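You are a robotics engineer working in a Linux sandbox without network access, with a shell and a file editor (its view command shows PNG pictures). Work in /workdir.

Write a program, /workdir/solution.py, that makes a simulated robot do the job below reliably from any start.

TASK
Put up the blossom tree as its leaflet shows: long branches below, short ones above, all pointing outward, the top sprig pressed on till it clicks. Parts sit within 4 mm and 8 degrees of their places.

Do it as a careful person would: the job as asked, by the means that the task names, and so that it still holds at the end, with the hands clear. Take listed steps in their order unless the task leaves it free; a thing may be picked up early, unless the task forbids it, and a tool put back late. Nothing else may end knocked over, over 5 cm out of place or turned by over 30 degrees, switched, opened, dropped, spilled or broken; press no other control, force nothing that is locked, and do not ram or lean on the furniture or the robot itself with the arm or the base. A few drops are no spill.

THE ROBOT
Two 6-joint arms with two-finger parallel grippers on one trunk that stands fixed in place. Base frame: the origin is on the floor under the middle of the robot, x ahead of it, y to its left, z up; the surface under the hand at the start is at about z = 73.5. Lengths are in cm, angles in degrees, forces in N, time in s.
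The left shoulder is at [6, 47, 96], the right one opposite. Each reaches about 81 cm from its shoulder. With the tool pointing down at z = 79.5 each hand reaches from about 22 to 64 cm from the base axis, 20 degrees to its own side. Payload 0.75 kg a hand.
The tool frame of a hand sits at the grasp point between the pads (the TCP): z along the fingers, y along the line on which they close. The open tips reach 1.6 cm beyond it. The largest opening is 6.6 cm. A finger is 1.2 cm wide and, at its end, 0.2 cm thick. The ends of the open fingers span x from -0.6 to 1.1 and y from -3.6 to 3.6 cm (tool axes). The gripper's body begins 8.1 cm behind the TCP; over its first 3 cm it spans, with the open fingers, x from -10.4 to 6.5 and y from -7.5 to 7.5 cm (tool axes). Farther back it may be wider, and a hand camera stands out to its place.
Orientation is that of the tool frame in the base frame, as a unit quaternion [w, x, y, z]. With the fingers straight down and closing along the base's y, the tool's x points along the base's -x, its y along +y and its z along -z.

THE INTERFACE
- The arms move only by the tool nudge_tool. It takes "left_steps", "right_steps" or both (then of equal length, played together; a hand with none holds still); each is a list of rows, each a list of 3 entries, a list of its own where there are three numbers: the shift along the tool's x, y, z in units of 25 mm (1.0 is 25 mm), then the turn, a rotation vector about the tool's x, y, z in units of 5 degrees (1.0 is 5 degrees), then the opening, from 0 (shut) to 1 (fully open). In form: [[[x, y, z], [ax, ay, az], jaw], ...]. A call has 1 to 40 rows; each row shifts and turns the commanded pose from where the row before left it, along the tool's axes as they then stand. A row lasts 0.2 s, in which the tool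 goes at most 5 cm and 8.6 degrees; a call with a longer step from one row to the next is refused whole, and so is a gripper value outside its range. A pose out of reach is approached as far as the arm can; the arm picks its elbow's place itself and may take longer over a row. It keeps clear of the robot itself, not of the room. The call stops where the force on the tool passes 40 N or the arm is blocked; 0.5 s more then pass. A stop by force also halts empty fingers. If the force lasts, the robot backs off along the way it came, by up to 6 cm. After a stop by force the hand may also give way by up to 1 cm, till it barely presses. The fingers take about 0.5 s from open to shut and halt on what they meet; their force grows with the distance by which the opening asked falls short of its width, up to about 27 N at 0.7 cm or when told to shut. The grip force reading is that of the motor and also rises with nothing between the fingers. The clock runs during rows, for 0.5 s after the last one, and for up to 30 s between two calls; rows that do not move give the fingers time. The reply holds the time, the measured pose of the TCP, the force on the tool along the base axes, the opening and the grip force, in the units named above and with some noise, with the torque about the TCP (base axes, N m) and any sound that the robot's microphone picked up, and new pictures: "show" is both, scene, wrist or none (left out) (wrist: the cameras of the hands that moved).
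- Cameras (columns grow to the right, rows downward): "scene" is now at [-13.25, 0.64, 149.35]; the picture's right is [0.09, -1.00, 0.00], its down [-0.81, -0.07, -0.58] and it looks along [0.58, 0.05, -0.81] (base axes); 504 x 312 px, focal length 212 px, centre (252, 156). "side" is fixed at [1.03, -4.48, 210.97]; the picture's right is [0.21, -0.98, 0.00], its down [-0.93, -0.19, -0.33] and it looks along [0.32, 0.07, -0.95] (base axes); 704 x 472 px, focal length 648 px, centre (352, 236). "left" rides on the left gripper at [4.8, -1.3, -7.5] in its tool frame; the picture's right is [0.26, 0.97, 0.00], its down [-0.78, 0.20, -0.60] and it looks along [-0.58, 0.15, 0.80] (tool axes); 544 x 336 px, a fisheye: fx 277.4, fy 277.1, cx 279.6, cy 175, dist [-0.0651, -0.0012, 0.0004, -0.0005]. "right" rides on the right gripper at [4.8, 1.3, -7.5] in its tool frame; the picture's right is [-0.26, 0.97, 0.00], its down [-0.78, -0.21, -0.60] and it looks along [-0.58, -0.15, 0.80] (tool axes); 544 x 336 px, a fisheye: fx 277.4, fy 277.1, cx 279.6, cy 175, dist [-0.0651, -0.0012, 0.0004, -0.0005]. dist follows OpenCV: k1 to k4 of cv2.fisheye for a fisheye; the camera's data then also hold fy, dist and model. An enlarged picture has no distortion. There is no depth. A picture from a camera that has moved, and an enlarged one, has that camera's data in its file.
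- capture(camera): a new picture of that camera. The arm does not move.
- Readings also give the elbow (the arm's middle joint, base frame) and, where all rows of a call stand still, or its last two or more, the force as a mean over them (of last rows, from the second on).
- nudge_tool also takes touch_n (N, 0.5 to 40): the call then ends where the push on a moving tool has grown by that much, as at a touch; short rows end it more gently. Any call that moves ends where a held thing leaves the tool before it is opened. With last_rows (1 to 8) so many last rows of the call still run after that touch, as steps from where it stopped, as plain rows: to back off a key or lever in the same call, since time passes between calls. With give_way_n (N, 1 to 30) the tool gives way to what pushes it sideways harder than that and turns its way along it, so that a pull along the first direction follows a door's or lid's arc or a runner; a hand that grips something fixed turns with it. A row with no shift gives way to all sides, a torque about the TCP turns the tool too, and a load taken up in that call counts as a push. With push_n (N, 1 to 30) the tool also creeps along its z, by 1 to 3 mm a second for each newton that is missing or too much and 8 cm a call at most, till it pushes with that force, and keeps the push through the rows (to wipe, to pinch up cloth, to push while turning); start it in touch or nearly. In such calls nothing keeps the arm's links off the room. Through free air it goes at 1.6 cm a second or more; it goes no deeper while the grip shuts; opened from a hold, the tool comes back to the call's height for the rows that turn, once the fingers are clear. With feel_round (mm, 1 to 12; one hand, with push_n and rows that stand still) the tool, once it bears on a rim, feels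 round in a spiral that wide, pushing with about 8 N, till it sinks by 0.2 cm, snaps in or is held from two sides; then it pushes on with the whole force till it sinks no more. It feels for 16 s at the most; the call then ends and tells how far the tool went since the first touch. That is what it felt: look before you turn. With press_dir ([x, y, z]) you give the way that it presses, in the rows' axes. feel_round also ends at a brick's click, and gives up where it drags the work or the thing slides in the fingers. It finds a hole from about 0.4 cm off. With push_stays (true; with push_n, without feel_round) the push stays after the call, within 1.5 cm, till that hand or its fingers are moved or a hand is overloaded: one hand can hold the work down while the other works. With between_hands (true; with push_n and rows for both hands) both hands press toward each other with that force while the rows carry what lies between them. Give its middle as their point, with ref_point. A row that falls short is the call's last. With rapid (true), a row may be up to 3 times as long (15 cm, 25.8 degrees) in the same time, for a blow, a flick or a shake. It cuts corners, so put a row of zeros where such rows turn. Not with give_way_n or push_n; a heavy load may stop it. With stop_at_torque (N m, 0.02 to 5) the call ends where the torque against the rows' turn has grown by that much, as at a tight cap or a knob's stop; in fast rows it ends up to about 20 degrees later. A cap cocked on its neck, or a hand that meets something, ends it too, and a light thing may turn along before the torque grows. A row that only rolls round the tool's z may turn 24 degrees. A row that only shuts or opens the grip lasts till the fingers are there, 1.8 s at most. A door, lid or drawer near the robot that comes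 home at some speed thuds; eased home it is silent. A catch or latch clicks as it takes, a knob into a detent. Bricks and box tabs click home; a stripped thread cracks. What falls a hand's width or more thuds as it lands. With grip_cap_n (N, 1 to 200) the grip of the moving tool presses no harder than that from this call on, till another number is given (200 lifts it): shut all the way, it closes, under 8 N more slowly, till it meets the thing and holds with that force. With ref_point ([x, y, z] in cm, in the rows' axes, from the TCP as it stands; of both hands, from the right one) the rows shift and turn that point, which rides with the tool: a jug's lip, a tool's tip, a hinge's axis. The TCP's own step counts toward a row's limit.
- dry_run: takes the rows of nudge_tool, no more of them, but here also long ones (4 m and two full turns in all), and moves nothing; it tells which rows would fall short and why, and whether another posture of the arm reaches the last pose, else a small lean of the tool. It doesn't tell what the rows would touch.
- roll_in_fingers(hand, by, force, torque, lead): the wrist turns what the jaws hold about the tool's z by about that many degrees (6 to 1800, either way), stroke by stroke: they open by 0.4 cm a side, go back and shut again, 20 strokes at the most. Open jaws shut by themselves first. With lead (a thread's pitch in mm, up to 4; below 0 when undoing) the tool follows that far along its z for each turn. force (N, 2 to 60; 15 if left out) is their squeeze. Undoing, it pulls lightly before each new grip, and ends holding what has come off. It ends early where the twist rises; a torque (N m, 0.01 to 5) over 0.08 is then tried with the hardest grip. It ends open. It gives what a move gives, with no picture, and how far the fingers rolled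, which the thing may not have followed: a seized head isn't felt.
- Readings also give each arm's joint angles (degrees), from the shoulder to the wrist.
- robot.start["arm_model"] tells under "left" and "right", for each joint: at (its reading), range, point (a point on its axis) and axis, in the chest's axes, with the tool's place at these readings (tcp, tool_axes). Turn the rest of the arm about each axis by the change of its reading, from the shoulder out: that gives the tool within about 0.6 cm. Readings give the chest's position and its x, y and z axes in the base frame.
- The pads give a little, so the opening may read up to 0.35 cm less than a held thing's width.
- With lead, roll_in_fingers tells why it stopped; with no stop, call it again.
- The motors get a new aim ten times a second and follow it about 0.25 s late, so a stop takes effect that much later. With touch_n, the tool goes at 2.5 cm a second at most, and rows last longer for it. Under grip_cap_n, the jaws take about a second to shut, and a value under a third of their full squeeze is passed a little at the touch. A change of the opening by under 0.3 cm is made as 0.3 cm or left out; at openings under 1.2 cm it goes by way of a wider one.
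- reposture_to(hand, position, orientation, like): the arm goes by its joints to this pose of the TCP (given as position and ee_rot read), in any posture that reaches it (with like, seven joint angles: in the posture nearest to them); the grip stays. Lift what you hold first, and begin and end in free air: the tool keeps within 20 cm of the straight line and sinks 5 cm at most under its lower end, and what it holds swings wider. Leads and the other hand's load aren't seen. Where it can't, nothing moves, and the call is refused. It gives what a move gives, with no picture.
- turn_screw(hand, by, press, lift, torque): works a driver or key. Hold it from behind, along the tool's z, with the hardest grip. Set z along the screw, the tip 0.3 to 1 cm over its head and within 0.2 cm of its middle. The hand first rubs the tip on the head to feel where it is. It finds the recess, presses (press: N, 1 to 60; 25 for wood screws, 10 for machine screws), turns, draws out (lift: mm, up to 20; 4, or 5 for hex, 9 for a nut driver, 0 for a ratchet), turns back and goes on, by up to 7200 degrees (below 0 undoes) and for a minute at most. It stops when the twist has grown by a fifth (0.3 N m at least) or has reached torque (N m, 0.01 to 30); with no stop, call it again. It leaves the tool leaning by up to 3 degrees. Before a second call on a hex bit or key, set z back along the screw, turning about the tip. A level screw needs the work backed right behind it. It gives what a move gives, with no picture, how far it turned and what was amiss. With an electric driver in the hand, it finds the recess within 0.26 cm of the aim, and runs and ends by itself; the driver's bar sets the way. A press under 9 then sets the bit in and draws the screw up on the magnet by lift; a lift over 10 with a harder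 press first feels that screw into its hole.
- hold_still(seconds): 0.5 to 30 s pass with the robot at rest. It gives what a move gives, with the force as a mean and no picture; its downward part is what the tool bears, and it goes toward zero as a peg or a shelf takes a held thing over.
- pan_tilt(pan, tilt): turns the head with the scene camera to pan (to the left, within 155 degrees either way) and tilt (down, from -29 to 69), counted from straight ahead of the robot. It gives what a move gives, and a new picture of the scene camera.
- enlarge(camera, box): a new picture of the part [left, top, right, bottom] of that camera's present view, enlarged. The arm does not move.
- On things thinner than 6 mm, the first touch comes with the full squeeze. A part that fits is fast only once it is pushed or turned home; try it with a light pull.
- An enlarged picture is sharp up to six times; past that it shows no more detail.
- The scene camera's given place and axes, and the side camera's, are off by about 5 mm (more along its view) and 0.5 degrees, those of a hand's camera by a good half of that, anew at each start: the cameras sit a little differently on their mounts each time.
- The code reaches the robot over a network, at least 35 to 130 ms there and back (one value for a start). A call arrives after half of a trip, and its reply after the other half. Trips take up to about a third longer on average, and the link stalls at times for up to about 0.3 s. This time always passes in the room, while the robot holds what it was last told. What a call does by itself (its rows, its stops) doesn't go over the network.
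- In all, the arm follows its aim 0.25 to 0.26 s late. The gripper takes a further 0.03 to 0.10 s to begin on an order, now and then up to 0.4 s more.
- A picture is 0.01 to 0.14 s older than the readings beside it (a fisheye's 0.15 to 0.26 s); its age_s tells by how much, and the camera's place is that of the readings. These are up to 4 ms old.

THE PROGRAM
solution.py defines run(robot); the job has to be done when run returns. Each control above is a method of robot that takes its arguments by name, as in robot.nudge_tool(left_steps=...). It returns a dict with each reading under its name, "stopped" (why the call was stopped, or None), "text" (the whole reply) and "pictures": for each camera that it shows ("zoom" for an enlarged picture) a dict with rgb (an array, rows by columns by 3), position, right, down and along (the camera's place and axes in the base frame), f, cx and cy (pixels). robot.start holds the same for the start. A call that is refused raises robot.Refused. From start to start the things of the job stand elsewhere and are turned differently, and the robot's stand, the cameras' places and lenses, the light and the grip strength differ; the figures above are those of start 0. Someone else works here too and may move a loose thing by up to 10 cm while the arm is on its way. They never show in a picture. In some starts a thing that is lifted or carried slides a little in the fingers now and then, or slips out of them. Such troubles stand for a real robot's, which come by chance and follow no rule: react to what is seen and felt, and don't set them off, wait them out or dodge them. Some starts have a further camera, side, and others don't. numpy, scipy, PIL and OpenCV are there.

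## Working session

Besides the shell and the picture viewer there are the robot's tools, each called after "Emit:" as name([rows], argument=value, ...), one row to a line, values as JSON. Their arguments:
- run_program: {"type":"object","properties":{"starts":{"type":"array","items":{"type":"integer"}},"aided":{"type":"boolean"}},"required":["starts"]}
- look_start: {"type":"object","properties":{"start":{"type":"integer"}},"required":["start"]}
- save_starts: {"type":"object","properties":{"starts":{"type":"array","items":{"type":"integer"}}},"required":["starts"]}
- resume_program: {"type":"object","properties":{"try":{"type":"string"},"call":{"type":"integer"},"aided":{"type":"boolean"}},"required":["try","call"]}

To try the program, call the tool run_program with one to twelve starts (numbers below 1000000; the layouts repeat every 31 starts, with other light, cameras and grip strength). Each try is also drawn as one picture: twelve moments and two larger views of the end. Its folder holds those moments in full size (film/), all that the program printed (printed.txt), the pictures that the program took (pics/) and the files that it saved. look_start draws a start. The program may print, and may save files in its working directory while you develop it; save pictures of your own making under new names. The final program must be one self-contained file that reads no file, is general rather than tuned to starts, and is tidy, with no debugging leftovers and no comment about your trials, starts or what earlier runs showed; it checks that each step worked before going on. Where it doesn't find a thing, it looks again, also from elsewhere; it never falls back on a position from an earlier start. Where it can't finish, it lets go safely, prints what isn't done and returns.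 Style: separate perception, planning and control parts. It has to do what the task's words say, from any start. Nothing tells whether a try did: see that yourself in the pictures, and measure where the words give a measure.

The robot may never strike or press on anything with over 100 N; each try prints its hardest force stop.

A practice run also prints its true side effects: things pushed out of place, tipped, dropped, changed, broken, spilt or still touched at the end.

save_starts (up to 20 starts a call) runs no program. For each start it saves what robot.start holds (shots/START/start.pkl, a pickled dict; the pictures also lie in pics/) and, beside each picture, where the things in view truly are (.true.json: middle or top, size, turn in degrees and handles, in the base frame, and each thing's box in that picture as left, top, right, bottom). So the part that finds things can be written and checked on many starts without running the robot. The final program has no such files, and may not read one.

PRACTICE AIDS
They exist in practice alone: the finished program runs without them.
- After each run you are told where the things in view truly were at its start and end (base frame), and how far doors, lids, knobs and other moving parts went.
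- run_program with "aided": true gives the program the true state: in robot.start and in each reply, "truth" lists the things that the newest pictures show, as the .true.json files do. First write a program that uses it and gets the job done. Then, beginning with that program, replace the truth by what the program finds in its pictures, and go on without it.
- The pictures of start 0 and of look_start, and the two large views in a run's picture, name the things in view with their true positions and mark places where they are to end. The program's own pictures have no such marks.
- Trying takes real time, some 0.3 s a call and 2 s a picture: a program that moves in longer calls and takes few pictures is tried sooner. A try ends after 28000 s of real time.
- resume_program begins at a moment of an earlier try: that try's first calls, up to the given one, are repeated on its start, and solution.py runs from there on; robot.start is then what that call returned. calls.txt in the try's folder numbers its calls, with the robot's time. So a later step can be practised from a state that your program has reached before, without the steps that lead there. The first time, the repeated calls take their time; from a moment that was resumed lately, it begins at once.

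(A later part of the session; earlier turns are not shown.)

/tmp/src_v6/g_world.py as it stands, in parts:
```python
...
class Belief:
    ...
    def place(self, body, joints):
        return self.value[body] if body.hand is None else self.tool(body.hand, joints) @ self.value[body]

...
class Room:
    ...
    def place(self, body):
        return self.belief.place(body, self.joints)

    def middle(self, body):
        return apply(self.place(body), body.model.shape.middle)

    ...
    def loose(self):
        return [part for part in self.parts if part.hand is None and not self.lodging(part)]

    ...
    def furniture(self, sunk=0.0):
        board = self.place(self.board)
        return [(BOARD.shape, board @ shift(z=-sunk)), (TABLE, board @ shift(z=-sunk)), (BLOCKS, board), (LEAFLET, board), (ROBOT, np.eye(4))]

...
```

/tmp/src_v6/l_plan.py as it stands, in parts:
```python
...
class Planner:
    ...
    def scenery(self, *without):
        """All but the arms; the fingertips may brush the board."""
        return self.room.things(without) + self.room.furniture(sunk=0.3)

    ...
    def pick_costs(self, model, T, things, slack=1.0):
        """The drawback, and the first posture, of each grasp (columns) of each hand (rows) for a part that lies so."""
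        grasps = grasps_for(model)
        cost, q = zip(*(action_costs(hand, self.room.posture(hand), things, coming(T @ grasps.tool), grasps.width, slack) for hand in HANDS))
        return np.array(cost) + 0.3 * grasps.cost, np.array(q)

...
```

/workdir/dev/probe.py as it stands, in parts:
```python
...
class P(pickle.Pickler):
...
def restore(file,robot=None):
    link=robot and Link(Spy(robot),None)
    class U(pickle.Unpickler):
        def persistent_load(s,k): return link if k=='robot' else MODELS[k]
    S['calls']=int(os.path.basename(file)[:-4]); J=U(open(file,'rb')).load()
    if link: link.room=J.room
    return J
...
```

Emit:
run_program(starts=[93,94,95,96,97,98,99,100,101,102,103,104])

```text
start 93: the program ran to its end; ended at 838 s after 500 calls; force stops 0; side effects: none; picture: runs/029_start93/film.png
truly, at the start (base frame, cm): blue glazed pot middle [54.2, 0.1, 77.1], turned 177.0 degrees; tree trunk middle [38.6, 3.0, 82.9], turned -89.0 degrees; long branch middle [37.1, 28.1, 75.5], turned 93.0 degrees; long branch middle [41.1, 13.4, 75.9], turned -7.0 degrees; long branch middle [51.2, 21.4, 75.9], turned -64.0 degrees; long branch middle [60.2, 22.1, 77.1], turned -81.0 degrees; short branch middle [37.5, -11.3, 76.8], turned 83.0 degrees; short branch middle [63.4, -24.1, 75.9], turned -51.0 degrees; short branch middle [44.5, -20.7, 76.4], turned -63.0 degrees; top sprig middle [54.8, 12.1, 75.5], turned 83.0 degrees; blossom tree work board middle [62.1, 3.5, 75.4], turned -89.0 degrees
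truly, at the end (base frame, cm): blue glazed pot middle [50.8, 2.5, 77.1], turned 179.0 degrees; tree trunk middle [50.8, 2.5, 85.0], turned -1.0 degrees; long branch middle [43.6, 10.1, 86.4], turned 134.0 degrees; long branch middle [58.0, -5.0, 86.6], turned -46.0 degrees; long branch middle [58.3, 9.8, 87.2], turned 44.0 degrees; long branch middle [43.3, -4.7, 87.4], turned -136.0 degrees; short branch middle [48.4, -2.9, 91.9], turned -111.0 degrees; short branch middle [56.8, 2.2, 91.5], turned -1.0 degrees; short branch middle [49.1, 8.3, 92.3], turned 109.0 degrees; top sprig middle [50.8, 2.8, 95.8], turned 88.0 degrees
truly, parts that move: red gift box left front ear turns from 90 (shut) to 0 (open) degrees: -0 at the start, -0 to -0 on the way, -0 at the end; red gift box front wall turns from 90 (shut) to 0 (open) degrees: 0 at the start, 0 to 0 on the way, 0 at the end; red gift box right front ear turns from 90 (shut) to 0 (open) degrees: -0 at the start, -0 to -0 on the way, -0 at the end
DONE
off 0.00/0.0 0.00/0.0 0.00/0.0 0.00/0.0 0.00/0.0 0.00/0.0 0.00/0.0 0.00/0.0 cpu 116 wall 1212

start 94: the program ran to its end; ended at 974 s after 552 calls; force stops 0; side effects: none; picture: runs/029_start94/film.png
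truly, at the start (base frame, cm): blue glazed pot middle [54.0, -4.1, 77.1], turned -107.0 degrees; tree trunk middle [34.8, -12.1, 79.8], turned -85.0 degrees; long branch middle [36.2, 18.9, 78.8], turned 88.0 degrees; long branch middle [45.4, 18.6, 78.8], turned 88.0 degrees; long branch middle [54.6, 18.4, 78.8], turned 88.0 degrees; long branch middle [63.8, 18.1, 78.8], turned 88.0 degrees; short branch middle [63.9, -21.6, 76.4], turned 143.0 degrees; short branch middle [38.0, -26.0, 75.5], turned 97.0 degrees; short branch middle [53.6, -19.2, 76.3], turned -93.0 degrees; top sprig middle [43.2, -11.5, 75.5], turned -108.0 degrees; blossom tree work board middle [61.1, -1.7, 75.4], turned -92.0 degrees
truly, at the end (base frame, cm): blue glazed pot middle [54.0, -4.1, 77.1], turned -107.0 degrees; tree trunk middle [54.0, -4.1, 85.0], turned 164.0 degrees; long branch middle [44.9, -9.2, 87.2], turned -151.0 degrees; long branch middle [49.0, 5.0, 86.6], turned 119.0 degrees; long branch middle [63.1, 1.0, 87.4], turned 29.0 degrees; long branch middle [59.1, -13.2, 86.4], turned -61.0 degrees; short branch middle [54.2, -10.1, 92.3], turned -86.0 degrees; short branch middle [57.7, 0.6, 91.9], turned 54.0 degrees; short branch middle [48.4, -2.3, 91.5], turned 164.0 degrees; top sprig middle [54.0, -3.9, 95.8], turned 83.0 degrees
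truly, parts that move: red gift box right front ear turns from 90 (shut) to 0 (open) degrees: -0 at the start, -0 to -0 on the way, -0 at the end; red gift box front wall turns from 90 (shut) to 0 (open) degrees: 0 at the start, 0 to 0 on the way, 0 at the end; red gift box left front ear turns from 90 (shut) to 0 (open) degrees: -0 at the start, -0 to -0 on the way, -0 at the end
DONE
off 0.00/0.0 0.00/0.0 0.00/0.0 0.00/0.0 0.00/0.0 0.00/0.0 0.00/0.0 0.00/0.0 cpu 105 wall 1362

start 95: the program ran to its end; ended at 871 s after 516 calls; force stops 0; side effects: none; picture: runs/029_start95/film.png
truly, at the start (base frame, cm): blue glazed pot middle [53.9, 2.0, 77.1], turned -90.0 degrees; tree trunk middle [40.3, -4.2, 82.7], turned -148.0 degrees; long branch middle [32.3, 27.3, 75.5], turned 105.0 degrees; long branch middle [42.2, 25.7, 75.4], turned -69.0 degrees; long branch middle [52.9, 21.9, 78.8], turned 90.0 degrees; long branch middle [63.6, 26.9, 75.5], turned 89.0 degrees; short branch middle [38.2, -17.9, 76.4], turned 77.0 degrees; short branch middle [60.5, -26.2, 75.9], turned -84.0 degrees; short branch middle [48.6, -10.3, 76.4], turned -118.0 degrees; top sprig middle [43.7, -20.7, 75.5], turned -12.0 degrees; blossom tree work board middle [59.9, 2.0, 75.4], turned -90.0 degrees
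truly, at the end (base frame, cm): blue glazed pot middle [47.0, 5.8, 77.1], turned -93.0 degrees; tree trunk middle [47.0, 5.8, 85.0], turned -94.0 degrees; long branch middle [54.8, 12.7, 86.4], turned 41.0 degrees; long branch middle [40.1, 13.6, 87.4], turned 131.0 degrees; long branch middle [53.8, -2.0, 87.2], turned -49.0 degrees; long branch middle [39.2, -1.1, 86.6], turned -139.0 degrees; short branch middle [46.3, -0.1, 91.5], turned -94.0 degrees; short branch middle [52.8, 7.3, 92.3], turned 16.0 degrees; short branch middle [41.6, 8.4, 91.9], turned 156.0 degrees; top sprig middle [46.9, 6.1, 95.8], turned 105.0 degrees
truly, parts that move: red gift box left front ear turns from 90 (shut) to 0 (open) degrees: -0 at the start, -0 to -0 on the way, -0 at the end; red gift box right front ear turns from 90 (shut) to 0 (open) degrees: -0 at the start, -0 to -0 on the way, -0 at the end; red gift box front wall turns from 90 (shut) to 0 (open) degrees: 0 at the start, 0 to 0 on the way, 0 at the end
DONE
off 0.00/0.0 0.00/0.0 0.00/0.0 0.00/0.0 0.00/0.0 0.00/0.0 0.00/0.0 0.00/0.0 cpu 111 wall 1265

start 96: the program ran to its end; ended at 828 s after 504 calls; force stops 0; side effects: none; picture: runs/029_start96/film.png
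truly, at the start (base frame, cm): blue glazed pot middle [47.0, 2.4, 77.1], turned -12.0 degrees; tree trunk middle [33.6, 4.0, 82.9], turned -92.0 degrees; long branch middle [37.7, 19.9, 77.1], turned 96.0 degrees; long branch middle [41.5, 23.6, 78.8], turned 88.0 degrees; long branch middle [50.7, 23.3, 78.8], turned 88.0 degrees; long branch middle [55.8, 21.2, 77.1], turned -99.0 degrees; short branch middle [43.6, -27.8, 75.5], turned -137.0 degrees; short branch middle [62.0, -7.1, 76.4], turned -3.0 degrees; short branch middle [44.2, -19.3, 76.4], turned 2.0 degrees; top sprig middle [31.0, -6.0, 75.5], turned 63.0 degrees; blossom tree work board middle [57.1, 3.1, 75.4], turned -92.0 degrees
truly, at the end (base frame, cm): blue glazed pot middle [47.0, 2.4, 77.1], turned -12.0 degrees; tree trunk middle [47.0, 2.4, 85.0], turned -100.0 degrees; long branch middle [53.0, -6.1, 87.2], turned -55.0 degrees; long branch middle [41.0, 10.9, 87.4], turned 125.0 degrees; long branch middle [55.5, 8.4, 86.4], turned 35.0 degrees; long branch middle [38.5, -3.6, 86.6], turned -145.0 degrees; short branch middle [52.9, 3.2, 92.3], turned 10.0 degrees; short branch middle [42.0, 5.5, 91.9], turned 150.0 degrees; short branch middle [45.7, -3.5, 91.5], turned -100.0 degrees; top sprig middle [46.9, 2.6, 95.8], turned 109.0 degrees
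DONE
off 0.00/0.0 0.00/0.0 0.00/0.0 0.00/0.0 0.00/0.0 0.00/0.0 0.00/0.0 0.00/0.0 cpu 97 wall 1188

start 97: the program ran to its end; ended at 1164 s after 649 calls; force stops 0; side effects: none; picture: runs/029_start97/film.png
truly, at the start (base frame, cm): blue glazed pot middle [56.6, -32.9, 77.1], turned -120.0 degrees; tree trunk middle [43.1, -8.2, 82.9], turned -89.0 degrees; long branch middle [37.1, 8.0, 75.4], turned -99.0 degrees; long branch middle [50.0, 11.8, 78.8], turned 91.0 degrees; long branch middle [59.2, 12.0, 78.8], turned 91.0 degrees; long branch middle [68.4, 12.1, 78.8], turned 91.0 degrees; short branch middle [41.3, -20.3, 75.8], turned 41.0 degrees; short branch middle [42.0, -39.6, 75.5], turned -114.0 degrees; short branch middle [76.1, -33.9, 76.0], turned 105.0 degrees; top sprig middle [51.2, -16.2, 75.5], turned 180.0 degrees; blossom tree work board middle [66.6, -7.9, 75.4], turned -89.0 degrees
truly, at the end (base frame, cm): blue glazed pot middle [56.6, -32.7, 77.1], turned -119.0 degrees; tree trunk middle [56.6, -32.7, 85.0], turned 150.0 degrees; long branch middle [46.5, -35.4, 87.2], turned -165.0 degrees; long branch middle [59.4, -42.7, 86.4], turned -75.0 degrees; long branch middle [53.8, -22.6, 86.6], turned 105.0 degrees; long branch middle [66.6, -29.9, 87.4], turned 15.0 degrees; short branch middle [61.3, -28.9, 91.9], turned 40.0 degrees; short branch middle [55.4, -38.5, 92.3], turned -100.0 degrees; short branch middle [51.5, -29.5, 91.5], turned 150.0 degrees; top sprig middle [56.7, -32.4, 95.8], turned 65.0 degrees
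truly, parts that move: red gift box right front ear turns from 90 (shut) to 0 (open) degrees: -0 at the start, -0 to -0 on the way, -0 at the end; red gift box front wall turns from 90 (shut) to 0 (open) degrees: 0 at the start, 0 to 0 on the way, 0 at the end; red gift box left front ear turns from 90 (shut) to 0 (open) degrees: -0 at the start, -0 to -0 on the way, -0 at the end; red gift box right outer wall turns from 90 (shut) to 0 (open) degrees: 0 at the start, 0 to 0 on the way, 0 at the end
Setback: the left hand was held up on its way.
Setback: the left hand was held up on its way.
Setback: the right arm did not get where it was sent.
DONE
off 0.00/0.0 0.00/0.0 0.00/0.0 0.00/0.0 0.00/0.0 0.00/0.0 0.00/0.0 0.00/0.0 cpu 125 wall 1512

start 98: the program ran to its end; ended at 936 s after 519 calls; force stops 0; side effects: none; picture: runs/029_start98/film.png
truly, at the start (base frame, cm): blue glazed pot middle [54.2, -8.7, 77.1], turned -89.0 degrees; tree trunk middle [35.0, -16.2, 82.7], turned 148.0 degrees; long branch middle [34.3, 10.8, 78.8], turned 91.0 degrees; long branch middle [44.3, 8.3, 76.5], turned 87.0 degrees; long branch middle [53.9, 17.0, 75.4], turned -100.0 degrees; long branch middle [61.9, 11.4, 78.8], turned 91.0 degrees; short branch middle [61.2, -29.9, 76.4], turned -6.0 degrees; short branch middle [42.3, -27.5, 75.9], turned -157.0 degrees; short branch middle [40.8, -39.1, 75.9], turned -108.0 degrees; top sprig middle [45.6, -11.6, 75.5], turned -23.0 degrees; blossom tree work board middle [60.2, -8.6, 75.4], turned -89.0 degrees
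truly, at the end (base frame, cm): blue glazed pot middle [54.2, -8.7, 77.1], turned -89.0 degrees; tree trunk middle [54.2, -8.7, 85.0], turned 92.0 degrees; long branch middle [46.5, -1.6, 87.2], turned 137.0 degrees; long branch middle [61.9, -15.8, 87.4], turned -43.0 degrees; long branch middle [47.1, -16.4, 86.4], turned -133.0 degrees; long branch middle [61.3, -1.1, 86.6], turned 47.0 degrees; short branch middle [54.2, -2.8, 91.5], turned 92.0 degrees; short branch middle [48.6, -10.8, 92.3], turned -158.0 degrees; short branch middle [59.8, -10.8, 91.9], turned -18.0 degrees; top sprig middle [53.9, -8.8, 95.8], turned -172.0 degrees
truly, parts that move: red gift box right front ear turns from 90 (shut) to 0 (open) degrees: -0 at the start, -0 to -0 on the way, -0 at the end; red gift box front wall turns from 90 (shut) to 0 (open) degrees: 0 at the start, 0 to 0 on the way, 0 at the end; red gift box left front ear turns from 90 (shut) to 0 (open) degrees: -0 at the start, -0 to -0 on the way, -0 at the end
DONE
off 0.00/0.0 0.00/0.0 0.00/0.0 0.00/0.0 0.00/0.0 0.00/0.0 0.00/0.0 0.00/0.0 cpu 94 wall 1306

start 99: the program ran to its end; ended at 1023 s after 609 calls; force stops 0; side effects: none; picture: runs/029_start99/film.png
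truly, at the start (base frame, cm): blue glazed pot middle [48.7, -1.5, 77.1], turned -92.0 degrees; tree trunk middle [33.2, -6.0, 82.7], turned -128.0 degrees; long branch middle [29.8, 18.9, 78.8], turned 88.0 degrees; long branch middle [39.0, 18.7, 78.8], turned 88.0 degrees; long branch middle [48.2, 18.4, 78.8], turned 88.0 degrees; long branch middle [57.4, 18.1, 78.8], turned 88.0 degrees; short branch middle [42.2, -24.9, 76.4], turned 70.0 degrees; short branch middle [32.3, 9.0, 76.4], turned -148.0 degrees; short branch middle [46.7, -31.7, 75.9], turned -76.0 degrees; top sprig middle [57.8, -12.9, 75.5], turned 139.0 degrees; blossom tree work board middle [54.7, -1.7, 75.4], turned -92.0 degrees; blossom tree leaflet middle [74.6, -2.3, 87.7], turned -92.0 degrees
truly, at the end (base frame, cm): blue glazed pot middle [48.7, -1.5, 77.1], turned -92.0 degrees; tree trunk middle [48.7, -1.5, 85.0], turned -91.0 degrees; long branch middle [41.5, 5.9, 87.4], turned 134.0 degrees; long branch middle [56.2, 5.7, 86.4], turned 44.0 degrees; long branch middle [41.2, -8.8, 86.6], turned -136.0 degrees; long branch middle [56.0, -9.0, 87.2], turned -46.0 degrees; short branch middle [54.4, 0.2, 92.3], turned 19.0 degrees; short branch middle [43.3, 0.8, 91.9], turned 159.0 degrees; short branch middle [48.4, -7.5, 91.5], turned -91.0 degrees; top sprig middle [48.6, -1.3, 95.8], turned 122.0 degrees
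Setback: the left arm can't reach that far.
Setback: the sprig has moved.
DONE
off 0.00/0.0 0.00/0.0 0.00/0.0 0.00/0.0 0.00/0.0 0.00/0.0 0.00/0.0 0.00/0.0 cpu 107 wall 1422

start 100: the program ran to its end; ended at 942 s after 534 calls; force stops 0; side effects: none; picture: runs/029_start100/film.png
truly, at the start (base frame, cm): blue glazed pot middle [49.3, 2.2, 77.1], turned -176.0 degrees; tree trunk middle [32.4, 2.5, 82.7], turned 138.0 degrees; long branch middle [32.0, 17.6, 78.8], turned 87.0 degrees; long branch middle [41.2, 17.0, 78.8], turned 87.0 degrees; long branch middle [50.4, 16.5, 78.8], turned 87.0 degrees; long branch middle [59.6, 16.0, 78.8], turned 87.0 degrees; short branch middle [28.9, -21.7, 77.2], turned 84.0 degrees; short branch middle [36.0, -16.8, 76.0], turned 44.0 degrees; short branch middle [46.6, -35.5, 75.5], turned -69.0 degrees; top sprig middle [50.5, -9.5, 75.5], turned -3.0 degrees; blossom tree work board middle [56.3, -3.8, 75.4], turned -93.0 degrees; blossom tree leaflet middle [76.2, -5.0, 87.7], turned -93.0 degrees
truly, at the end (base frame, cm): blue glazed pot middle [49.2, 2.2, 77.1], turned -176.0 degrees; tree trunk middle [49.2, 2.2, 85.0], turned 93.0 degrees; long branch middle [56.2, 9.9, 86.6], turned 48.0 degrees; long branch middle [57.0, -4.8, 87.4], turned -42.0 degrees; long branch middle [42.2, -5.5, 86.4], turned -132.0 degrees; long branch middle [41.5, 9.2, 87.2], turned 138.0 degrees; short branch middle [54.9, 0.2, 91.9], turned -17.0 degrees; short branch middle [49.2, 8.2, 91.5], turned 93.0 degrees; short branch middle [43.7, 0.0, 92.3], turned -157.0 degrees; top sprig middle [49.0, 2.2, 95.8], turned 172.0 degrees
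Setback: the fingers missed the long.
DONE
off 0.00/0.0 0.00/0.0 0.00/0.0 0.00/0.0 0.00/0.0 0.00/0.0 0.00/0.0 0.00/0.0 cpu 121 wall 1341

start 101: the program ran to its end; ended at 1040 s after 614 calls; force stops 0; side effects: none; picture: runs/029_start101/film.png
truly, at the start (base frame, cm): blue glazed pot middle [48.8, 1.6, 77.1], turned 136.0 degrees; tree trunk middle [34.2, 1.2, 82.9], turned -88.0 degrees; long branch middle [31.6, 21.1, 78.8], turned 92.0 degrees; long branch middle [40.8, 21.3, 78.8], turned 92.0 degrees; long branch middle [50.0, 21.6, 78.8], turned 92.0 degrees; long branch middle [64.8, 7.7, 76.0], turned -111.0 degrees; short branch middle [35.6, -18.7, 76.4], turned 13.0 degrees; short branch middle [34.6, -24.4, 75.5], turned 133.0 degrees; short branch middle [46.4, -14.7, 76.2], turned 143.0 degrees; top sprig middle [59.4, -18.4, 75.5], turned 12.0 degrees; blossom tree work board middle [57.7, 1.9, 75.4], turned -88.0 degrees
truly, at the end (base frame, cm): blue glazed pot middle [48.8, 1.6, 77.1], turned 136.0 degrees; tree trunk middle [48.8, 1.6, 85.0], turned 47.0 degrees; long branch middle [38.4, 1.2, 86.4], turned -178.0 degrees; long branch middle [59.2, 2.0, 86.6], turned 2.0 degrees; long branch middle [48.4, 12.1, 87.2], turned 92.0 degrees; long branch middle [49.2, -8.8, 87.4], turned -88.0 degrees; short branch middle [43.4, 4.2, 92.3], turned 157.0 degrees; short branch middle [53.0, 5.9, 91.5], turned 47.0 degrees; short branch middle [51.3, -3.8, 91.9], turned -63.0 degrees; top sprig middle [49.0, 1.5, 95.8], turned -42.0 degrees
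Setback: the sprig has moved.
Setback: no sprig can be got at.
Setback: no sprig can be got at.
Setback: no sprig can be got at.
Setback: no sprig can be got at.
Setback: no sprig can be got at.
Setback: the sprig can't be made out in the hand.
Setback: the sprig can't be made out in the hand.
Setback: the right arm stopped: stopped in row 16 (right hand): the held thing left the tool; the commanded pose is now the measured one.
DONE
off 0.00/0.0 0.00/0.0 0.00/0.0 0.00/0.0 0.00/0.0 0.00/0.0 0.00/0.0 0.00/0.0 cpu 130 wall 1443

start 102: the program ran to its end; ended at 783 s after 470 calls; force stops 0; side effects: none; picture: runs/029_start102/film.png
truly, at the start (base frame, cm): blue glazed pot middle [51.6, 4.8, 77.1], turned 95.0 degrees; tree trunk middle [31.8, -1.6, 82.9], turned -87.0 degrees; long branch middle [28.8, 18.2, 78.8], turned 93.0 degrees; long branch middle [38.0, 18.7, 78.8], turned 93.0 degrees; long branch middle [47.2, 19.1, 78.8], turned 93.0 degrees; long branch middle [58.0, 24.4, 75.6], turned 98.0 degrees; short branch middle [60.4, -24.5, 76.4], turned 59.0 degrees; short branch middle [36.9, -33.2, 75.5], turned -39.0 degrees; short branch middle [56.6, -12.3, 76.4], turned 44.0 degrees; top sprig middle [39.5, -10.8, 75.5], turned -9.0 degrees; blossom tree work board middle [55.3, -0.4, 75.4], turned -87.0 degrees
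truly, at the end (base frame, cm): blue glazed pot middle [51.7, 4.8, 77.1], turned 95.0 degrees; tree trunk middle [51.7, 4.8, 85.0], turned -174.0 degrees; long branch middle [59.7, -1.8, 86.4], turned -39.0 degrees; long branch middle [45.0, -3.2, 87.2], turned -129.0 degrees; long branch middle [43.6, 11.4, 86.6], turned 141.0 degrees; long branch middle [58.2, 12.9, 87.4], turned 51.0 degrees; short branch middle [54.0, -0.6, 92.3], turned -64.0 degrees; short branch middle [53.4, 10.5, 91.9], turned 76.0 degrees; short branch middle [45.7, 4.5, 91.5], turned -174.0 degrees; top sprig middle [51.6, 5.1, 95.8], turned 99.0 degrees
DONE
off 0.00/0.0 0.00/0.0 0.00/0.0 0.00/0.0 0.00/0.0 0.00/0.0 0.00/0.0 0.00/0.0 cpu 91 wall 1146

start 103: the program ran to its end; ended at 755 s after 478 calls; force stops 0; side effects: none; picture: runs/029_start103/film.png
truly, at the start (base frame, cm): blue glazed pot middle [54.8, 5.0, 77.1], turned -98.0 degrees; tree trunk middle [31.4, -9.3, 82.7], turned 86.0 degrees; long branch middle [34.4, 6.9, 76.0], turned -42.0 degrees; long branch middle [40.2, 29.9, 75.4], turned -98.0 degrees; long branch middle [48.6, 19.2, 78.8], turned 90.0 degrees; long branch middle [57.8, 19.2, 78.8], turned 90.0 degrees; short branch middle [37.5, -30.1, 75.3], turned -160.0 degrees; short branch middle [46.3, -15.7, 77.0], turned -16.0 degrees; short branch middle [46.5, -30.8, 75.5], turned 3.0 degrees; top sprig middle [53.6, -11.3, 75.5], turned -116.0 degrees; blossom tree work board middle [55.7, -0.7, 75.4], turned -90.0 degrees
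truly, at the end (base frame, cm): blue glazed pot middle [54.8, 5.0, 77.1], turned -98.0 degrees; tree trunk middle [54.8, 5.0, 85.0], turned 82.0 degrees; long branch middle [61.0, -3.4, 87.4], turned -53.0 degrees; long branch middle [46.5, -1.3, 86.4], turned -143.0 degrees; long branch middle [48.6, 13.4, 87.2], turned 127.0 degrees; long branch middle [63.2, 11.2, 86.6], turned 37.0 degrees; short branch middle [48.9, 4.0, 92.3], turned -168.0 degrees; short branch middle [55.9, 10.9, 91.5], turned 82.0 degrees; short branch middle [60.0, 2.0, 91.9], turned -28.0 degrees; top sprig middle [54.6, 5.0, 95.8], turned 174.0 degrees
DONE
off 0.00/0.0 0.00/0.0 0.00/0.0 0.00/0.0 0.00/0.0 0.00/0.0 0.00/0.0 0.00/0.0 cpu 86 wall 1127

start 104: the program ran to its end; ended at 1097 s after 594 calls; force stops 0; side effects: none; picture: runs/029_start104/film.png
truly, at the start (base frame, cm): blue glazed pot middle [54.2, -10.0, 77.1], turned -90.0 degrees; tree trunk middle [36.6, -4.0, 82.7], turned -67.0 degrees; long branch middle [34.7, 10.0, 78.8], turned 90.0 degrees; long branch middle [43.9, 10.0, 78.8], turned 90.0 degrees; long branch middle [53.1, 10.0, 78.8], turned 90.0 degrees; long branch middle [61.5, 10.4, 77.0], turned -96.0 degrees; short branch middle [32.6, -28.7, 76.4], turned -161.0 degrees; short branch middle [38.2, -23.9, 76.4], turned -16.0 degrees; short branch middle [56.7, -31.1, 76.4], turned 49.0 degrees; top sprig middle [63.9, -27.4, 75.5], turned 3.0 degrees; blossom tree work board middle [60.2, -10.0, 75.4], turned -90.0 degrees
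truly, at the end (base frame, cm): blue glazed pot middle [54.2, -10.0, 77.1], turned -90.0 degrees; tree trunk middle [54.2, -10.0, 85.0], turned 179.0 degrees; long branch middle [47.0, -2.5, 86.6], turned 134.0 degrees; long branch middle [61.7, -2.7, 87.4], turned 44.0 degrees; long branch middle [46.7, -17.2, 87.2], turned -136.0 degrees; long branch middle [61.5, -17.5, 86.4], turned -46.0 degrees; short branch middle [55.9, -15.7, 92.3], turned -71.0 degrees; short branch middle [48.3, -9.6, 91.5], turned 179.0 degrees; short branch middle [56.6, -4.5, 91.9], turned 69.0 degrees; top sprig middle [54.3, -9.7, 95.8], turned 75.0 degrees
truly, parts that move: red gift box right front ear turns from 90 (shut) to 0 (open) degrees: -0 at the start, -0 to -0 on the way, -0 at the end; red gift box left front ear turns from 90 (shut) to 0 (open) degrees: -0 at the start, -0 to -0 on the way, -0 at the end; red gift box front wall turns from 90 (shut) to 0 (open) degrees: 0 at the start, 0 to 0 on the way, 0 at the end
Setback: the long is not where it was.
DONE
off 0.00/0.0 0.00/0.0 0.00/0.0 0.00/0.0 0.00/0.0 0.00/0.0 0.00/0.0 0.00/0.0 cpu 112 wall 1494
```

```bash
cd /workdir && grep -n "SETBACK\|pick_up\|slide_tree\|lay_down\|hand_over\|insert\|heard" runs/029_start101/log.txt | tail -32 | cut -c1-220; ls runs/029_start101/ck | sort -n | tail -20 | tr '\n' ' '
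```

```text
105:[155 292s] insert long  [ 55  45  52 -14  75  60]
121:[180 327s] pick_up long left site3 cost 4.9
134:[195 377s] hand_over long site1 [ 39   4 118  72  29  87] [  45   24  111  132   55 -136]
144:[207 397s] hand_over long site3 [  43   34   95  107   51 -109] [ 37   7 131 -63 -34  53]
153:[219 414s] insert long  [  39   50   47   13   53 -149]
168:[243 447s] pick_up long left site3 cost 11.3
179:[251 460s] hand_over long site1 [ 68  48  55 148 -53 -27] [  19   44   74   59  102 -101]
190:[265 490s] hand_over long site3 [   7   28  109   80   88 -145] [ 62  43  82   9 -28  83]
201:[281 523s] insert long  [ 57  53  40 -21  57 -23]
217:[304 553s] pick_up short right site0 cost 1.6
227:[312 568s] insert short  [49 40 64  1 32 -1]
254:[348 614s] pick_up short right site2 cost 4.1
264:[356 628s] insert short  [ 47  34 101 -24 -45 -59]
279:[380 660s] pick_up short right site1 cost 4.6
290:[390 678s] hand_over short site0 [ 59  24  85  -4  22 106] [ 21  25 116 102  79  72]
302:[405 716s] insert short  [ 44  42  51  12  60 -23]
327:[442 761s] pick_up sprig right site0 cost 3.1
330:[444 769s]  SETBACK the sprig has moved
344:[457 788s] SETBACK no sprig can be got at
356:[465 799s] SETBACK no sprig can be got at
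368:[472 805s] SETBACK no sprig can be got at
380:[479 810s] SETBACK no sprig can be got at
392:[486 816s] SETBACK no sprig can be got at
404:[493 822s] pick_up sprig right site-1R cost 40.6
418:[513 859s]   SETBACK the sprig can't be made out in the hand
439:[536 908s]  SETBACK the sprig can't be made out in the hand
457:[552 930s] lay_down sprig
459:[553 938s]  !! nudge_tool stopped in row 16 (right hand): the held thing left the tool; the commanded pose is now the measured one heard: thud
460:[553 938s]  SETBACK the right arm stopped: stopped in row 16 (right hand): the held thing left the tool; the commanded pose is now the measured one
476:[569 969s] pick_up sprig right site0 cost 8.0
487:[578 989s] insert sprig  [ 54  31  94  42 -26 -35]
498:[599 1023s]   !! nudge_tool None heard: snap
281.pkl 304.pkl 312.pkl 348.pkl 356.pkl 380.pkl 390.pkl 405.pkl 442.pkl 453.pkl 465.pkl 472.pkl 479.pkl 486.pkl 493.pkl 523.pkl 546.pkl 565.pkl 578.pkl 614.pkl 
```

```bash
cd /workdir && grep -n -B9 "SETBACK" runs/029_start97/log.txt | cut -c1-200; grep -n -B7 "SETBACK.*reach that" runs/029_start99/log.txt | cut -c1-200
```

```text
122-[181 350s] seats [0. 0. 0.]
123-[181 350s] pick_up long left site0 cost 5.7
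124-[183 356s]  obs l:lo 11/15 -> long 0.43cm 3.4d 
125-[184 358s]  settle 0.14 0.3d -> 0.14 0.3d in 0
126-[185 360s]  slide fetch [0.02 0.03 0.02] 0.3d F [-10.6, 9.1, 1.7]
127-[186 362s]  shut left 1.36 10.4
128-[186 362s]  draw_out long
129-[188 365s]   force left [16.4, -16.2, -13.1] follow
130-[189 367s]   force left [21.9, -21.7, -15.2] follow
131:[189 367s]   SETBACK the left hand was held up on its way
--
145-[205 389s] pick_up long left site0 cost 7.2
146-[207 396s]  obs l:lo 14/15 -> long 0.07cm 0.7d 
147-[208 398s]  force left [-12.5, 10.2, 0.8] follow
148-[210 402s]  settle 0.30 0.3d -> 0.13 0.2d in 2
149-[211 404s]  slide fetch [0.04 0.11 0.1 ] 0.4d F [-0.9, 0.6, 1.3]
150-[212 407s]  shut left 1.33 10.3
151-[212 407s]  draw_out long
152-[215 410s]   force left [12.7, -11.8, -14.0] follow
153-[216 412s]   force left [9.6, -9.1, -16.3] follow
154:[216 412s]   SETBACK the left hand was held up on its way
--
295-[394 754s]  settle 0.30 0.3d -> 0.05 0.3d in 1
296-[395 755s]  slide fetch [-0.01  0.04 -0.08] 0.2d F [-5.1, 5.5, 1.8]
297-[396 757s]  shut left 0.68 26.2
298-[401 760s]  obs r:lo 9/12 l:lo 19/20 s:lo 10/12 -> long 0.08cm 0.6d 
299-[401 760s] ---- step long cpu 94
300-[401 760s] seats [0.]
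301-[401 760s] best_put inf
302-[401 760s] takes 4.7
303-[401 760s] hand_over long site3 [ 37  39 103 -50 -57  90] [ 31  46 105 -55 -71   7]
304:[404 777s]  SETBACK the right arm did not get where it was sent
291-[386 670s] seats [0.   0.03]
292-[386 670s] best_put 7.2
293-[386 670s] takes 7.7
294-[386 670s] insert short  [47 53 28 -7 73 60]
295-[391 682s]  obs l:sh 12/14 r:sh 14/16 s:sh 10/10 l:tr 71/90 r:tr 68/78 s:tr 19/28 -> short 0.09cm 4.6d  trunk 0.02cm 0.1d 
296-[391 682s]  offset [ 0.03 -0.36  3.31] [-4.6 -0.5 -0.7] F [-4.4, 3.1, -0.4]
297-[391 682s]  enter short 
298:[391 682s]   SETBACK the left arm can't reach that far
```

```bash
cd /workdir && sed -n '327,346p;400,476p' runs/029_start101/log.txt | cut -c1-190; cat > dev/p9.py <<'EOF'
from p1 import *
import probe
probe.log=lambda *a:None
J=probe.restore(sys.argv[1]); R=J.room; P=J.planner
print('pot',R.place(R.pot)[:2,3].round(1),'board',R.place(R.board)[:2,3].round(1))
for b in R.loose():
    c=P.pick_costs(b.model,R.place(b),P.scenery(b))[0]
    c2=P.pick_costs(b.model,R.place(b),R.furniture(sunk=.3))[0]
    print(b.model.name,R.middle(b).round(1),R.place(b)[:3,2].round(2),b.sure,c.min().round(1),np.isfinite(c).sum(),c2.min().round(1),np.isfinite(c2).sum())
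EOF
dev/py dev/p9.py runs/029_start101/ck/465.pkl;  dev/py dev/p9.py runs/029_start101/ck/493.pkl
```

```text
[442 761s] pick_up sprig right site0 cost 3.1
[444 769s]  obs r:sp 1/10 -> sprig LOST
[444 769s]  obs r:sp 5/6 -> sprig 5.05cm 9.0d 
[444 769s]  SETBACK the sprig has moved
[444 769s] stand_clear
[444 769s]  retreat left
[444 769s]  retreat right
[444 769s]  park right
[445 773s]  park left
[446 778s] survey
[453 779s]  obs s:po 73/83 -> pot 0.05cm 0.3d 
[453 779s]  obs s:tr 53/83 -> trunk 0.02cm 0.2d 
[453 779s]  parts sp[ 54 -14]/90? sure 0 of 1
[453 779s] ---- step sprig cpu 86
[453 779s] inspect sprig
[457 788s]  parts sp[ 54 -14]/93 sure 1 of 1
[457 788s] seats [0. 0. 0. 0.]
[457 788s] SETBACK no sprig can be got at
[457 788s] stand_clear
[457 788s]  retreat left
[493 822s]  obs s:tr 53/84 -> trunk 0.02cm 0.1d 
[493 822s]  parts  sure 1 of 1
[493 822s] ---- step sprig cpu 107
[493 822s] seats [0. 0. 0. 0.]
[493 822s] pick_up sprig right site-1R cost 40.6
[495 830s]  obs r:sp 11/11 -> sprig 0.03cm 0.2d 
[497 834s]  settle 0.32 0.5d -> 0.08 0.3d in 1
[498 836s]  slide fetch [-0.02  0.1  -0.46] 0.4d F [-9.8, -4.4, 6.3]
[499 840s]  shut right 4.47 9.6
[500 842s]  measure sprig
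[502 842s]   obs r:sp 5/11 s:sp 7/14 -> sprig LOST
[502 842s]   obs r:sp 5/11 s:sp 8/14 -> sprig LOST
[505 846s]   obs r:sp 5/11 s:sp 6/14 -> sprig LOST
[505 846s]   obs r:sp 5/11 s:sp 7/14 -> sprig LOST
[509 853s]   obs l:sp 7/14 r:sp 5/11 s:sp 7/14 -> sprig LOST
[509 853s]   obs l:sp 8/14 r:sp 5/11 s:sp 7/14 -> sprig LOST
[513 859s]   obs l:sp 4/14 r:sp 1/11 s:sp 0/0 -> sprig LOST
[513 859s]   obs l:sp 7/14 r:sp 6/11 s:sp 0/0 -> sprig LOST
[513 859s]   SETBACK the sprig can't be made out in the hand
[513 859s] stand_clear
[514 862s]  shut right 4.41 10.1
[514 862s]  retreat left
[514 862s]  retreat right
[514 862s]  park left
[516 874s] survey
[523 876s]  obs s:po 72/80 -> pot 0.02cm 0.0d 
[523 876s]  obs s:tr 38/84 -> trunk LOST
[523 876s]  obs s:tr 50/83 -> trunk 0.05cm 0.0d 
[523 876s]  parts sp[ 62 -19]/81? sure 0 of 1
[523 876s] ---- step sprig cpu 114
[523 876s] measure sprig
[525 876s]  obs r:sp 6/11 s:sp 5/11 -> sprig LOST
[525 876s]  obs r:sp 4/12 s:sp 5/11 -> sprig LOST
[529 894s]  obs r:sp 5/12 s:sp 0/0 -> sprig LOST
[529 894s]  obs r:sp 5/11 s:sp 0/0 -> sprig LOST
[532 901s]  obs r:sp 5/11 s:sp 8/14 -> sprig LOST
[532 901s]  obs r:sp 5/11 s:sp 8/14 -> sprig LOST
[536 908s]  obs l:sp 6/14 r:sp 6/11 s:sp 5/14 -> sprig LOST
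[536 908s]  obs l:sp 6/14 r:sp 6/11 s:sp 8/14 -> sprig LOST
[536 908s]  SETBACK the sprig can't be made out in the hand
[536 908s] stand_clear
[537 911s]  shut right 4.35 10.1
[537 911s]  retreat left
[537 911s]  retreat right
[537 911s]  park left
[539 919s] survey
[546 920s]  obs s:po 73/80 -> pot 0.03cm 0.1d 
[546 920s]  obs s:tr 36/81 -> trunk LOST
[546 920s]  obs s:tr 55/85 -> trunk 0.03cm 0.0d 
[546 920s]  parts sp[ 47 -21]/81? sure 0 of 1
[546 920s] ---- step sprig cpu 118
[546 920s] measure sprig
[548 920s]  obs r:sp 5/11 s:sp 6/14 -> sprig LOST
[548 920s]  obs r:sp 5/11 s:sp 6/14 -> sprig LOST
[552 930s]  obs l:sp 7/14 r:sp 6/11 s:sp 3/4 -> sprig 0.32cm 3.8d 
[552 930s] seats [0. 0. 0. 0.]
[552 930s] takes inf
[552 930s] lay_down sprig
[552 930s]  seats [0. 0. 0. 0.]
[553 938s]  !! nudge_tool stopped in row 16 (right hand): the held thing left the tool; the commanded pose is now the measured one heard: thud
[553 938s]  SETBACK the right arm stopped: stopped in row 16 (right hand): the held thing left the tool; the commanded pose is now the measured one
[553 938s] stand_clear
[554 940s]  shut right 0.0 12.2
[554 940s]  retreat left
[554 940s]  retreat right
[555 942s]  park right
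[555 942s]   anchor right [0. 0. 0. 0. 0. 0.]
[557 951s]  park left
[558 959s] survey
[565 960s]  obs s:po 73/82 -> pot 0.05cm 0.1d 
[565 960s]  obs s:tr 52/83 -> trunk 0.08cm 0.1d 
[565 960s]  parts sp[ 37 -20]/92? sure 0 of 1
[565 960s] ---- step sprig cpu 123
[565 960s] inspect sprig
[569 969s]  parts sp[ 37 -20]/89 sure 1 of 1
[569 969s] seats [0. 0. 0. 0.]
[569 969s] pick_up sprig right site0 cost 8.0
pot [48.3  1.8] board [57.7  2.1]
sprig [ 54.4 -13.7  75.4] [ 0.39 -0.92 -0.05] True inf 0 inf 0
pot [48.3  1.8] board [57.6  2.1]
sprig [ 54.4 -13.7  75.5] [ 0.39 -0.92 -0.05] True inf 0 inf 0
```

```bash
cd /workdir && grep -c "pick_up" runs/02[5679]_*/log.txt | awk -F: '{s+=$2} END{print s" picks"}'; grep "pick_up" runs/02[5679]_*/log.txt | awk '{c=$NF; if (c>14 || $0~/R cost/) print}' | cut -c6-110; grep -h "SETBACK" runs/02[79]_*/log.txt | sed 's/.*SETBACK//' | cut -c1-50 | sort | uniq -c | sort -rn
```

```text
456 picks
025_start2/log.txt:[174 357s] pick_up short right site2 cost 24.5
025_start3/log.txt:[108 195s] pick_up short right site1 cost 24.4
025_start5/log.txt:[108 237s] pick_up sprig right site0 cost 31.1
026_start11/log.txt:[100 211s] pick_up sprig right site0 cost 25.2
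026_start11/log.txt:[480 879s] pick_up sprig right site0 cost 24.3
026_start11/log.txt:[501 917s] pick_up sprig right site0 cost 24.1
026_start12/log.txt:[139 292s] pick_up long left site0 cost 25.8
026_start12/log.txt:[167 339s] pick_up long left site0 cost 27.2
026_start12/log.txt:[192 394s] pick_up long left site0 cost 24.3
026_start12/log.txt:[217 444s] pick_up long left site0 cost 24.4
026_start12/log.txt:[526 923s] pick_up short right site1 cost 15.4
026_start12/log.txt:[556 980s] pick_up short right site1 cost 16.5
026_start12/log.txt:[576 1008s] pick_up short right site1 cost 17.7
026_start12/log.txt:[692 1213s] pick_up sprig right site0 cost 25.3
026_start12/log.txt:[733 1299s] pick_up sprig right site0 cost 24.6
026_start12/log.txt:[812 1415s] pick_up sprig right site-1R cost 30.9
026_start14/log.txt:[696 1294s] pick_up sprig right site0 cost 24.9
026_start14/log.txt:[716 1335s] pick_up sprig left site0 cost 24.4
026_start15/log.txt:[453 836s] pick_up sprig right site0 cost 25.3
026_start16/log.txt:[262 466s] pick_up long left site0 cost 25.1
026_start16/log.txt:[286 514s] pick_up long left site0 cost 24.1
026_start16/log.txt:[304 545s] pick_up long left site0 cost 24.1
026_start16/log.txt:[322 577s] pick_up long left site0 cost 24.1
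026_start16/log.txt:[340 612s] pick_up long left site0 cost 24.1
026_start16/log.txt:[358 644s] pick_up long left site0 cost 24.1
026_start16/log.txt:[378 682s] pick_up long left site0 cost 24.2
026_start16/log.txt:[398 732s] pick_up long left site0 cost 24.4
026_start16/log.txt:[416 773s] pick_up long left site2 cost 24.3
026_start16/log.txt:[434 808s] pick_up long left site2 cost 24.3
026_start16/log.txt:[452 839s] pick_up long left site2 cost 24.3
026_start16/log.txt:[470 877s] pick_up long left site2 cost 24.3
026_start16/log.txt:[488 911s] pick_up long left site2 cost 24.3
026_start16/log.txt:[506 945s] pick_up long left site0 cost 24.2
026_start16/log.txt:[525 984s] pick_up long left site0 cost 24.1
026_start16/log.txt:[544 1026s] pick_up long left site0 cost 24.3
026_start16/log.txt:[563 1064s] pick_up long left site0 cost 24.1
026_start16/log.txt:[581 1095s] pick_up long left site0 cost 24.1
026_start16/log.txt:[600 1133s] pick_up long left site0 cost 24.1
026_start16/log.txt:[619 1170s] pick_up long left site2 cost 24.3
026_start16/log.txt:[639 1212s] pick_up long left site0 cost 24.1
026_start16/log.txt:[658 1246s] pick_up long left site0 cost 24.1
026_start16/log.txt:[676 1277s] pick_up long left site0 cost 24.1
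026_start16/log.txt:[695 1310s] pick_up long left site0 cost 24.2
026_start16/log.txt:[714 1350s] pick_up long left site2 cost 24.3
026_start16/log.txt:[733 1389s] pick_up long left site0 cost 24.1
026_start16/log.txt:[751 1425s] pick_up long left site0 cost 24.4
026_start16/log.txt:[770 1466s] pick_up long left site0 cost 24.3
026_start16/log.txt:[788 1500s] pick_up long left site0 cost 24.3
026_start16/log.txt:[807 1542s] pick_up long left site0 cost 24.1
026_start16/log.txt:[825 1573s] pick_up long left site0 cost 24.2
026_start16/log.txt:[843 1610s] pick_up long left site0 cost 24.1
026_start16/log.txt:[863 1653s] pick_up long left site0 cost 24.2
026_start16/log.txt:[882 1692s] pick_up long left site0 cost 24.2
026_start16/log.txt:[909 1748s] pick_up long left site0 cost 24.2
026_start16/log.txt:[928 1790s] pick_up long left site0 cost 24.2
026_start16/log.txt:[947 1830s] pick_up long left site0 cost 24.1
026_start16/log.txt:[965 1863s] pick_up long left site0 cost 24.1
026_start16/log.txt:[983 1904s] pick_up long left site2 cost 24.4
026_start16/log.txt:[1001 1936s] pick_up long left site2 cost 24.3
026_start16/log.txt:[1019 1968s] pick_up long left site0 cost 24.3
026_start16/log.txt:[1038 2009s] pick_up long left site0 cost 24.1
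026_start16/log.txt:[1056 2042s] pick_up long left site0 cost 24.1
026_start16/log.txt:[1075 2083s] pick_up long left site0 cost 24.2
026_start16/log.txt:[1095 2134s] pick_up long left site0 cost 24.1
026_start16/log.txt:[1113 2178s] pick_up long left site0 cost 24.2
026_start16/log.txt:[1132 2221s] pick_up long left site0 cost 24.3
026_start16/log.txt:[1152 2268s] pick_up long left site0 cost 24.1
026_start16/log.txt:[1171 2312s] pick_up long left site0 cost 24.2
026_start16/log.txt:[1190 2347s] pick_up long left site0 cost 24.2
026_start16/log.txt:[1211 2399s] pick_up long left site0 cost 24.3
026_start16/log.txt:[1231 2443s] pick_up long left site0 cost 24.2
026_start16/log.txt:[1249 2484s] pick_up long left site0 cost 24.1
026_start16/log.txt:[1267 2516s] pick_up long left site0 cost 24.1
026_start16/log.txt:[1285 2550s] pick_up long left site2 cost 24.3
026_start16/log.txt:[1305 2593s] pick_up long left site0 cost 24.1
026_start16/log.txt:[1328 2642s] pick_up long right site0 cost 24.2
026_start16/log.txt:[1352 2695s] pick_up long right site0 cost 24.1
026_start16/log.txt:[1376 2745s] pick_up long right site0 cost 24.1
026_start16/log.txt:[1395 2789s] pick_up long left site3 cost 24.5
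026_start16/log.txt:[1414 2830s] pick_up long left site0 cost 24.3
026_start16/log.txt:[1433 2869s] pick_up long left site0 cost 24.3
026_start16/log.txt:[1451 2907s] pick_up long left site2 cost 24.3
026_start16/log.txt:[1470 2944s] pick_up long left site2 cost 24.3
026_start16/log.txt:[1488 2980s] pick_up long left site2 cost 24.3
026_start16/log.txt:[1507 3018s] pick_up long left site2 cost 24.3
026_start16/log.txt:[1525 3057s] pick_up long left site0 cost 24.3
026_start16/log.txt:[1544 3100s] pick_up long left site0 cost 24.2
026_start16/log.txt:[1562 3137s] pick_up long left site2 cost 24.3
026_start34/log.txt:[101 217s] pick_up short right site1 cost 24.4
026_start34/log.txt:[427 751s] pick_up sprig right site0 cost 26.0
026_start9/log.txt:[458 810s] pick_up sprig right site0 cost 25.3
027_start17/log.txt:[97 190s] pick_up sprig left site0 cost 24.4
027_start31/log.txt:[409 720s] pick_up sprig left site0 cost 27.5
027_start43/log.txt:[108 216s] pick_up long left site2 cost 27.3
027_start43/log.txt:[136 301s] pick_up long left site0 cost 24.3
027_start43/log.txt:[427 754s] pick_up short right site1 cost 17.3
027_start43/log.txt:[499 871s] pick_up sprig right site0 cost 25.0
027_start47/log.txt:[101 209s] pick_up short right site1 cost 24.2
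027_start6/log.txt:[441 767s] pick_up sprig right site0 cost 24.5
027_start7/log.txt:[101 215s] pick_up long left site0 cost 24.6
027_start7/log.txt:[126 274s] pick_up long left site2 cost 26.1
027_start7/log.txt:[146 316s] pick_up long left site2 cost 27.9
027_start7/log.txt:[166 356s] pick_up long left site2 cost 30.0
027_start7/log.txt:[186 398s] pick_up long left site2 cost 29.5
029_start100/log.txt:[104 209s] pick_up long left site0 cost 24.3
029_start100/log.txt:[128 255s] pick_up long left site0 cost 24.5
029_start100/log.txt:[289 564s] pick_up long right site-1R cost 27.8
029_start101/log.txt:[493 822s] pick_up sprig right site-1R cost 40.6
029_start102/log.txt:[398 649s] pick_up sprig right site0 cost 25.0
029_start102/log.txt:[420 704s] pick_up sprig right site0 cost 24.3
029_start104/log.txt:[100 206s] pick_up sprig right site0 cost 25.3
029_start104/log.txt:[526 982s] pick_up sprig right site0 cost 24.3
029_start93/log.txt:[169 308s] pick_up sprig left site0 cost 26.1
029_start94/log.txt:[75 142s] pick_up sprig right site0 cost 25.0
029_start94/log.txt:[442 777s] pick_up sprig right site0 cost 24.4
029_start94/log.txt:[463 822s] pick_up sprig right site0 cost 24.3
029_start94/log.txt:[482 865s] pick_up sprig right site0 cost 24.4
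029_start96/log.txt:[100 177s] pick_up short right site1 cost 24.4
029_start96/log.txt:[437 721s] pick_up sprig right site0 cost 25.5
029_start97/log.txt:[108 201s] pick_up short right site1 cost 27.7
029_start97/log.txt:[132 250s] pick_up sprig right site0 cost 24.4
029_start97/log.txt:[361 669s] pick_up long left site-1R cost 33.5
029_start97/log.txt:[588 1060s] pick_up sprig right site0 cost 24.6
029_start98/log.txt:[99 192s] pick_up sprig right site0 cost 26.3
029_start99/log.txt:[524 888s] pick_up sprig right site0 cost 24.5
029_start99/log.txt:[542 918s] pick_up sprig right site0 cost 24.1
     11  the fingers missed the long
      5  no sprig can be got at
      3  the right hand was held up on its way
      3  the left hand was held up on its way
      2  the sprig has moved
      2  the sprig can't be made out in the hand
      1  the short has moved
      1  the right arm stopped: stopped in row 6 (right ha
      1  the right arm stopped: stopped in row 16 (right h
      1  the right arm did not get where it was sent
      1  the long is not where it was
      1  the left arm stopped: stopped in row 8 (left hand
      1  the left arm stopped: stopped in row 10 (left han
      1  the left arm can't reach that far
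```

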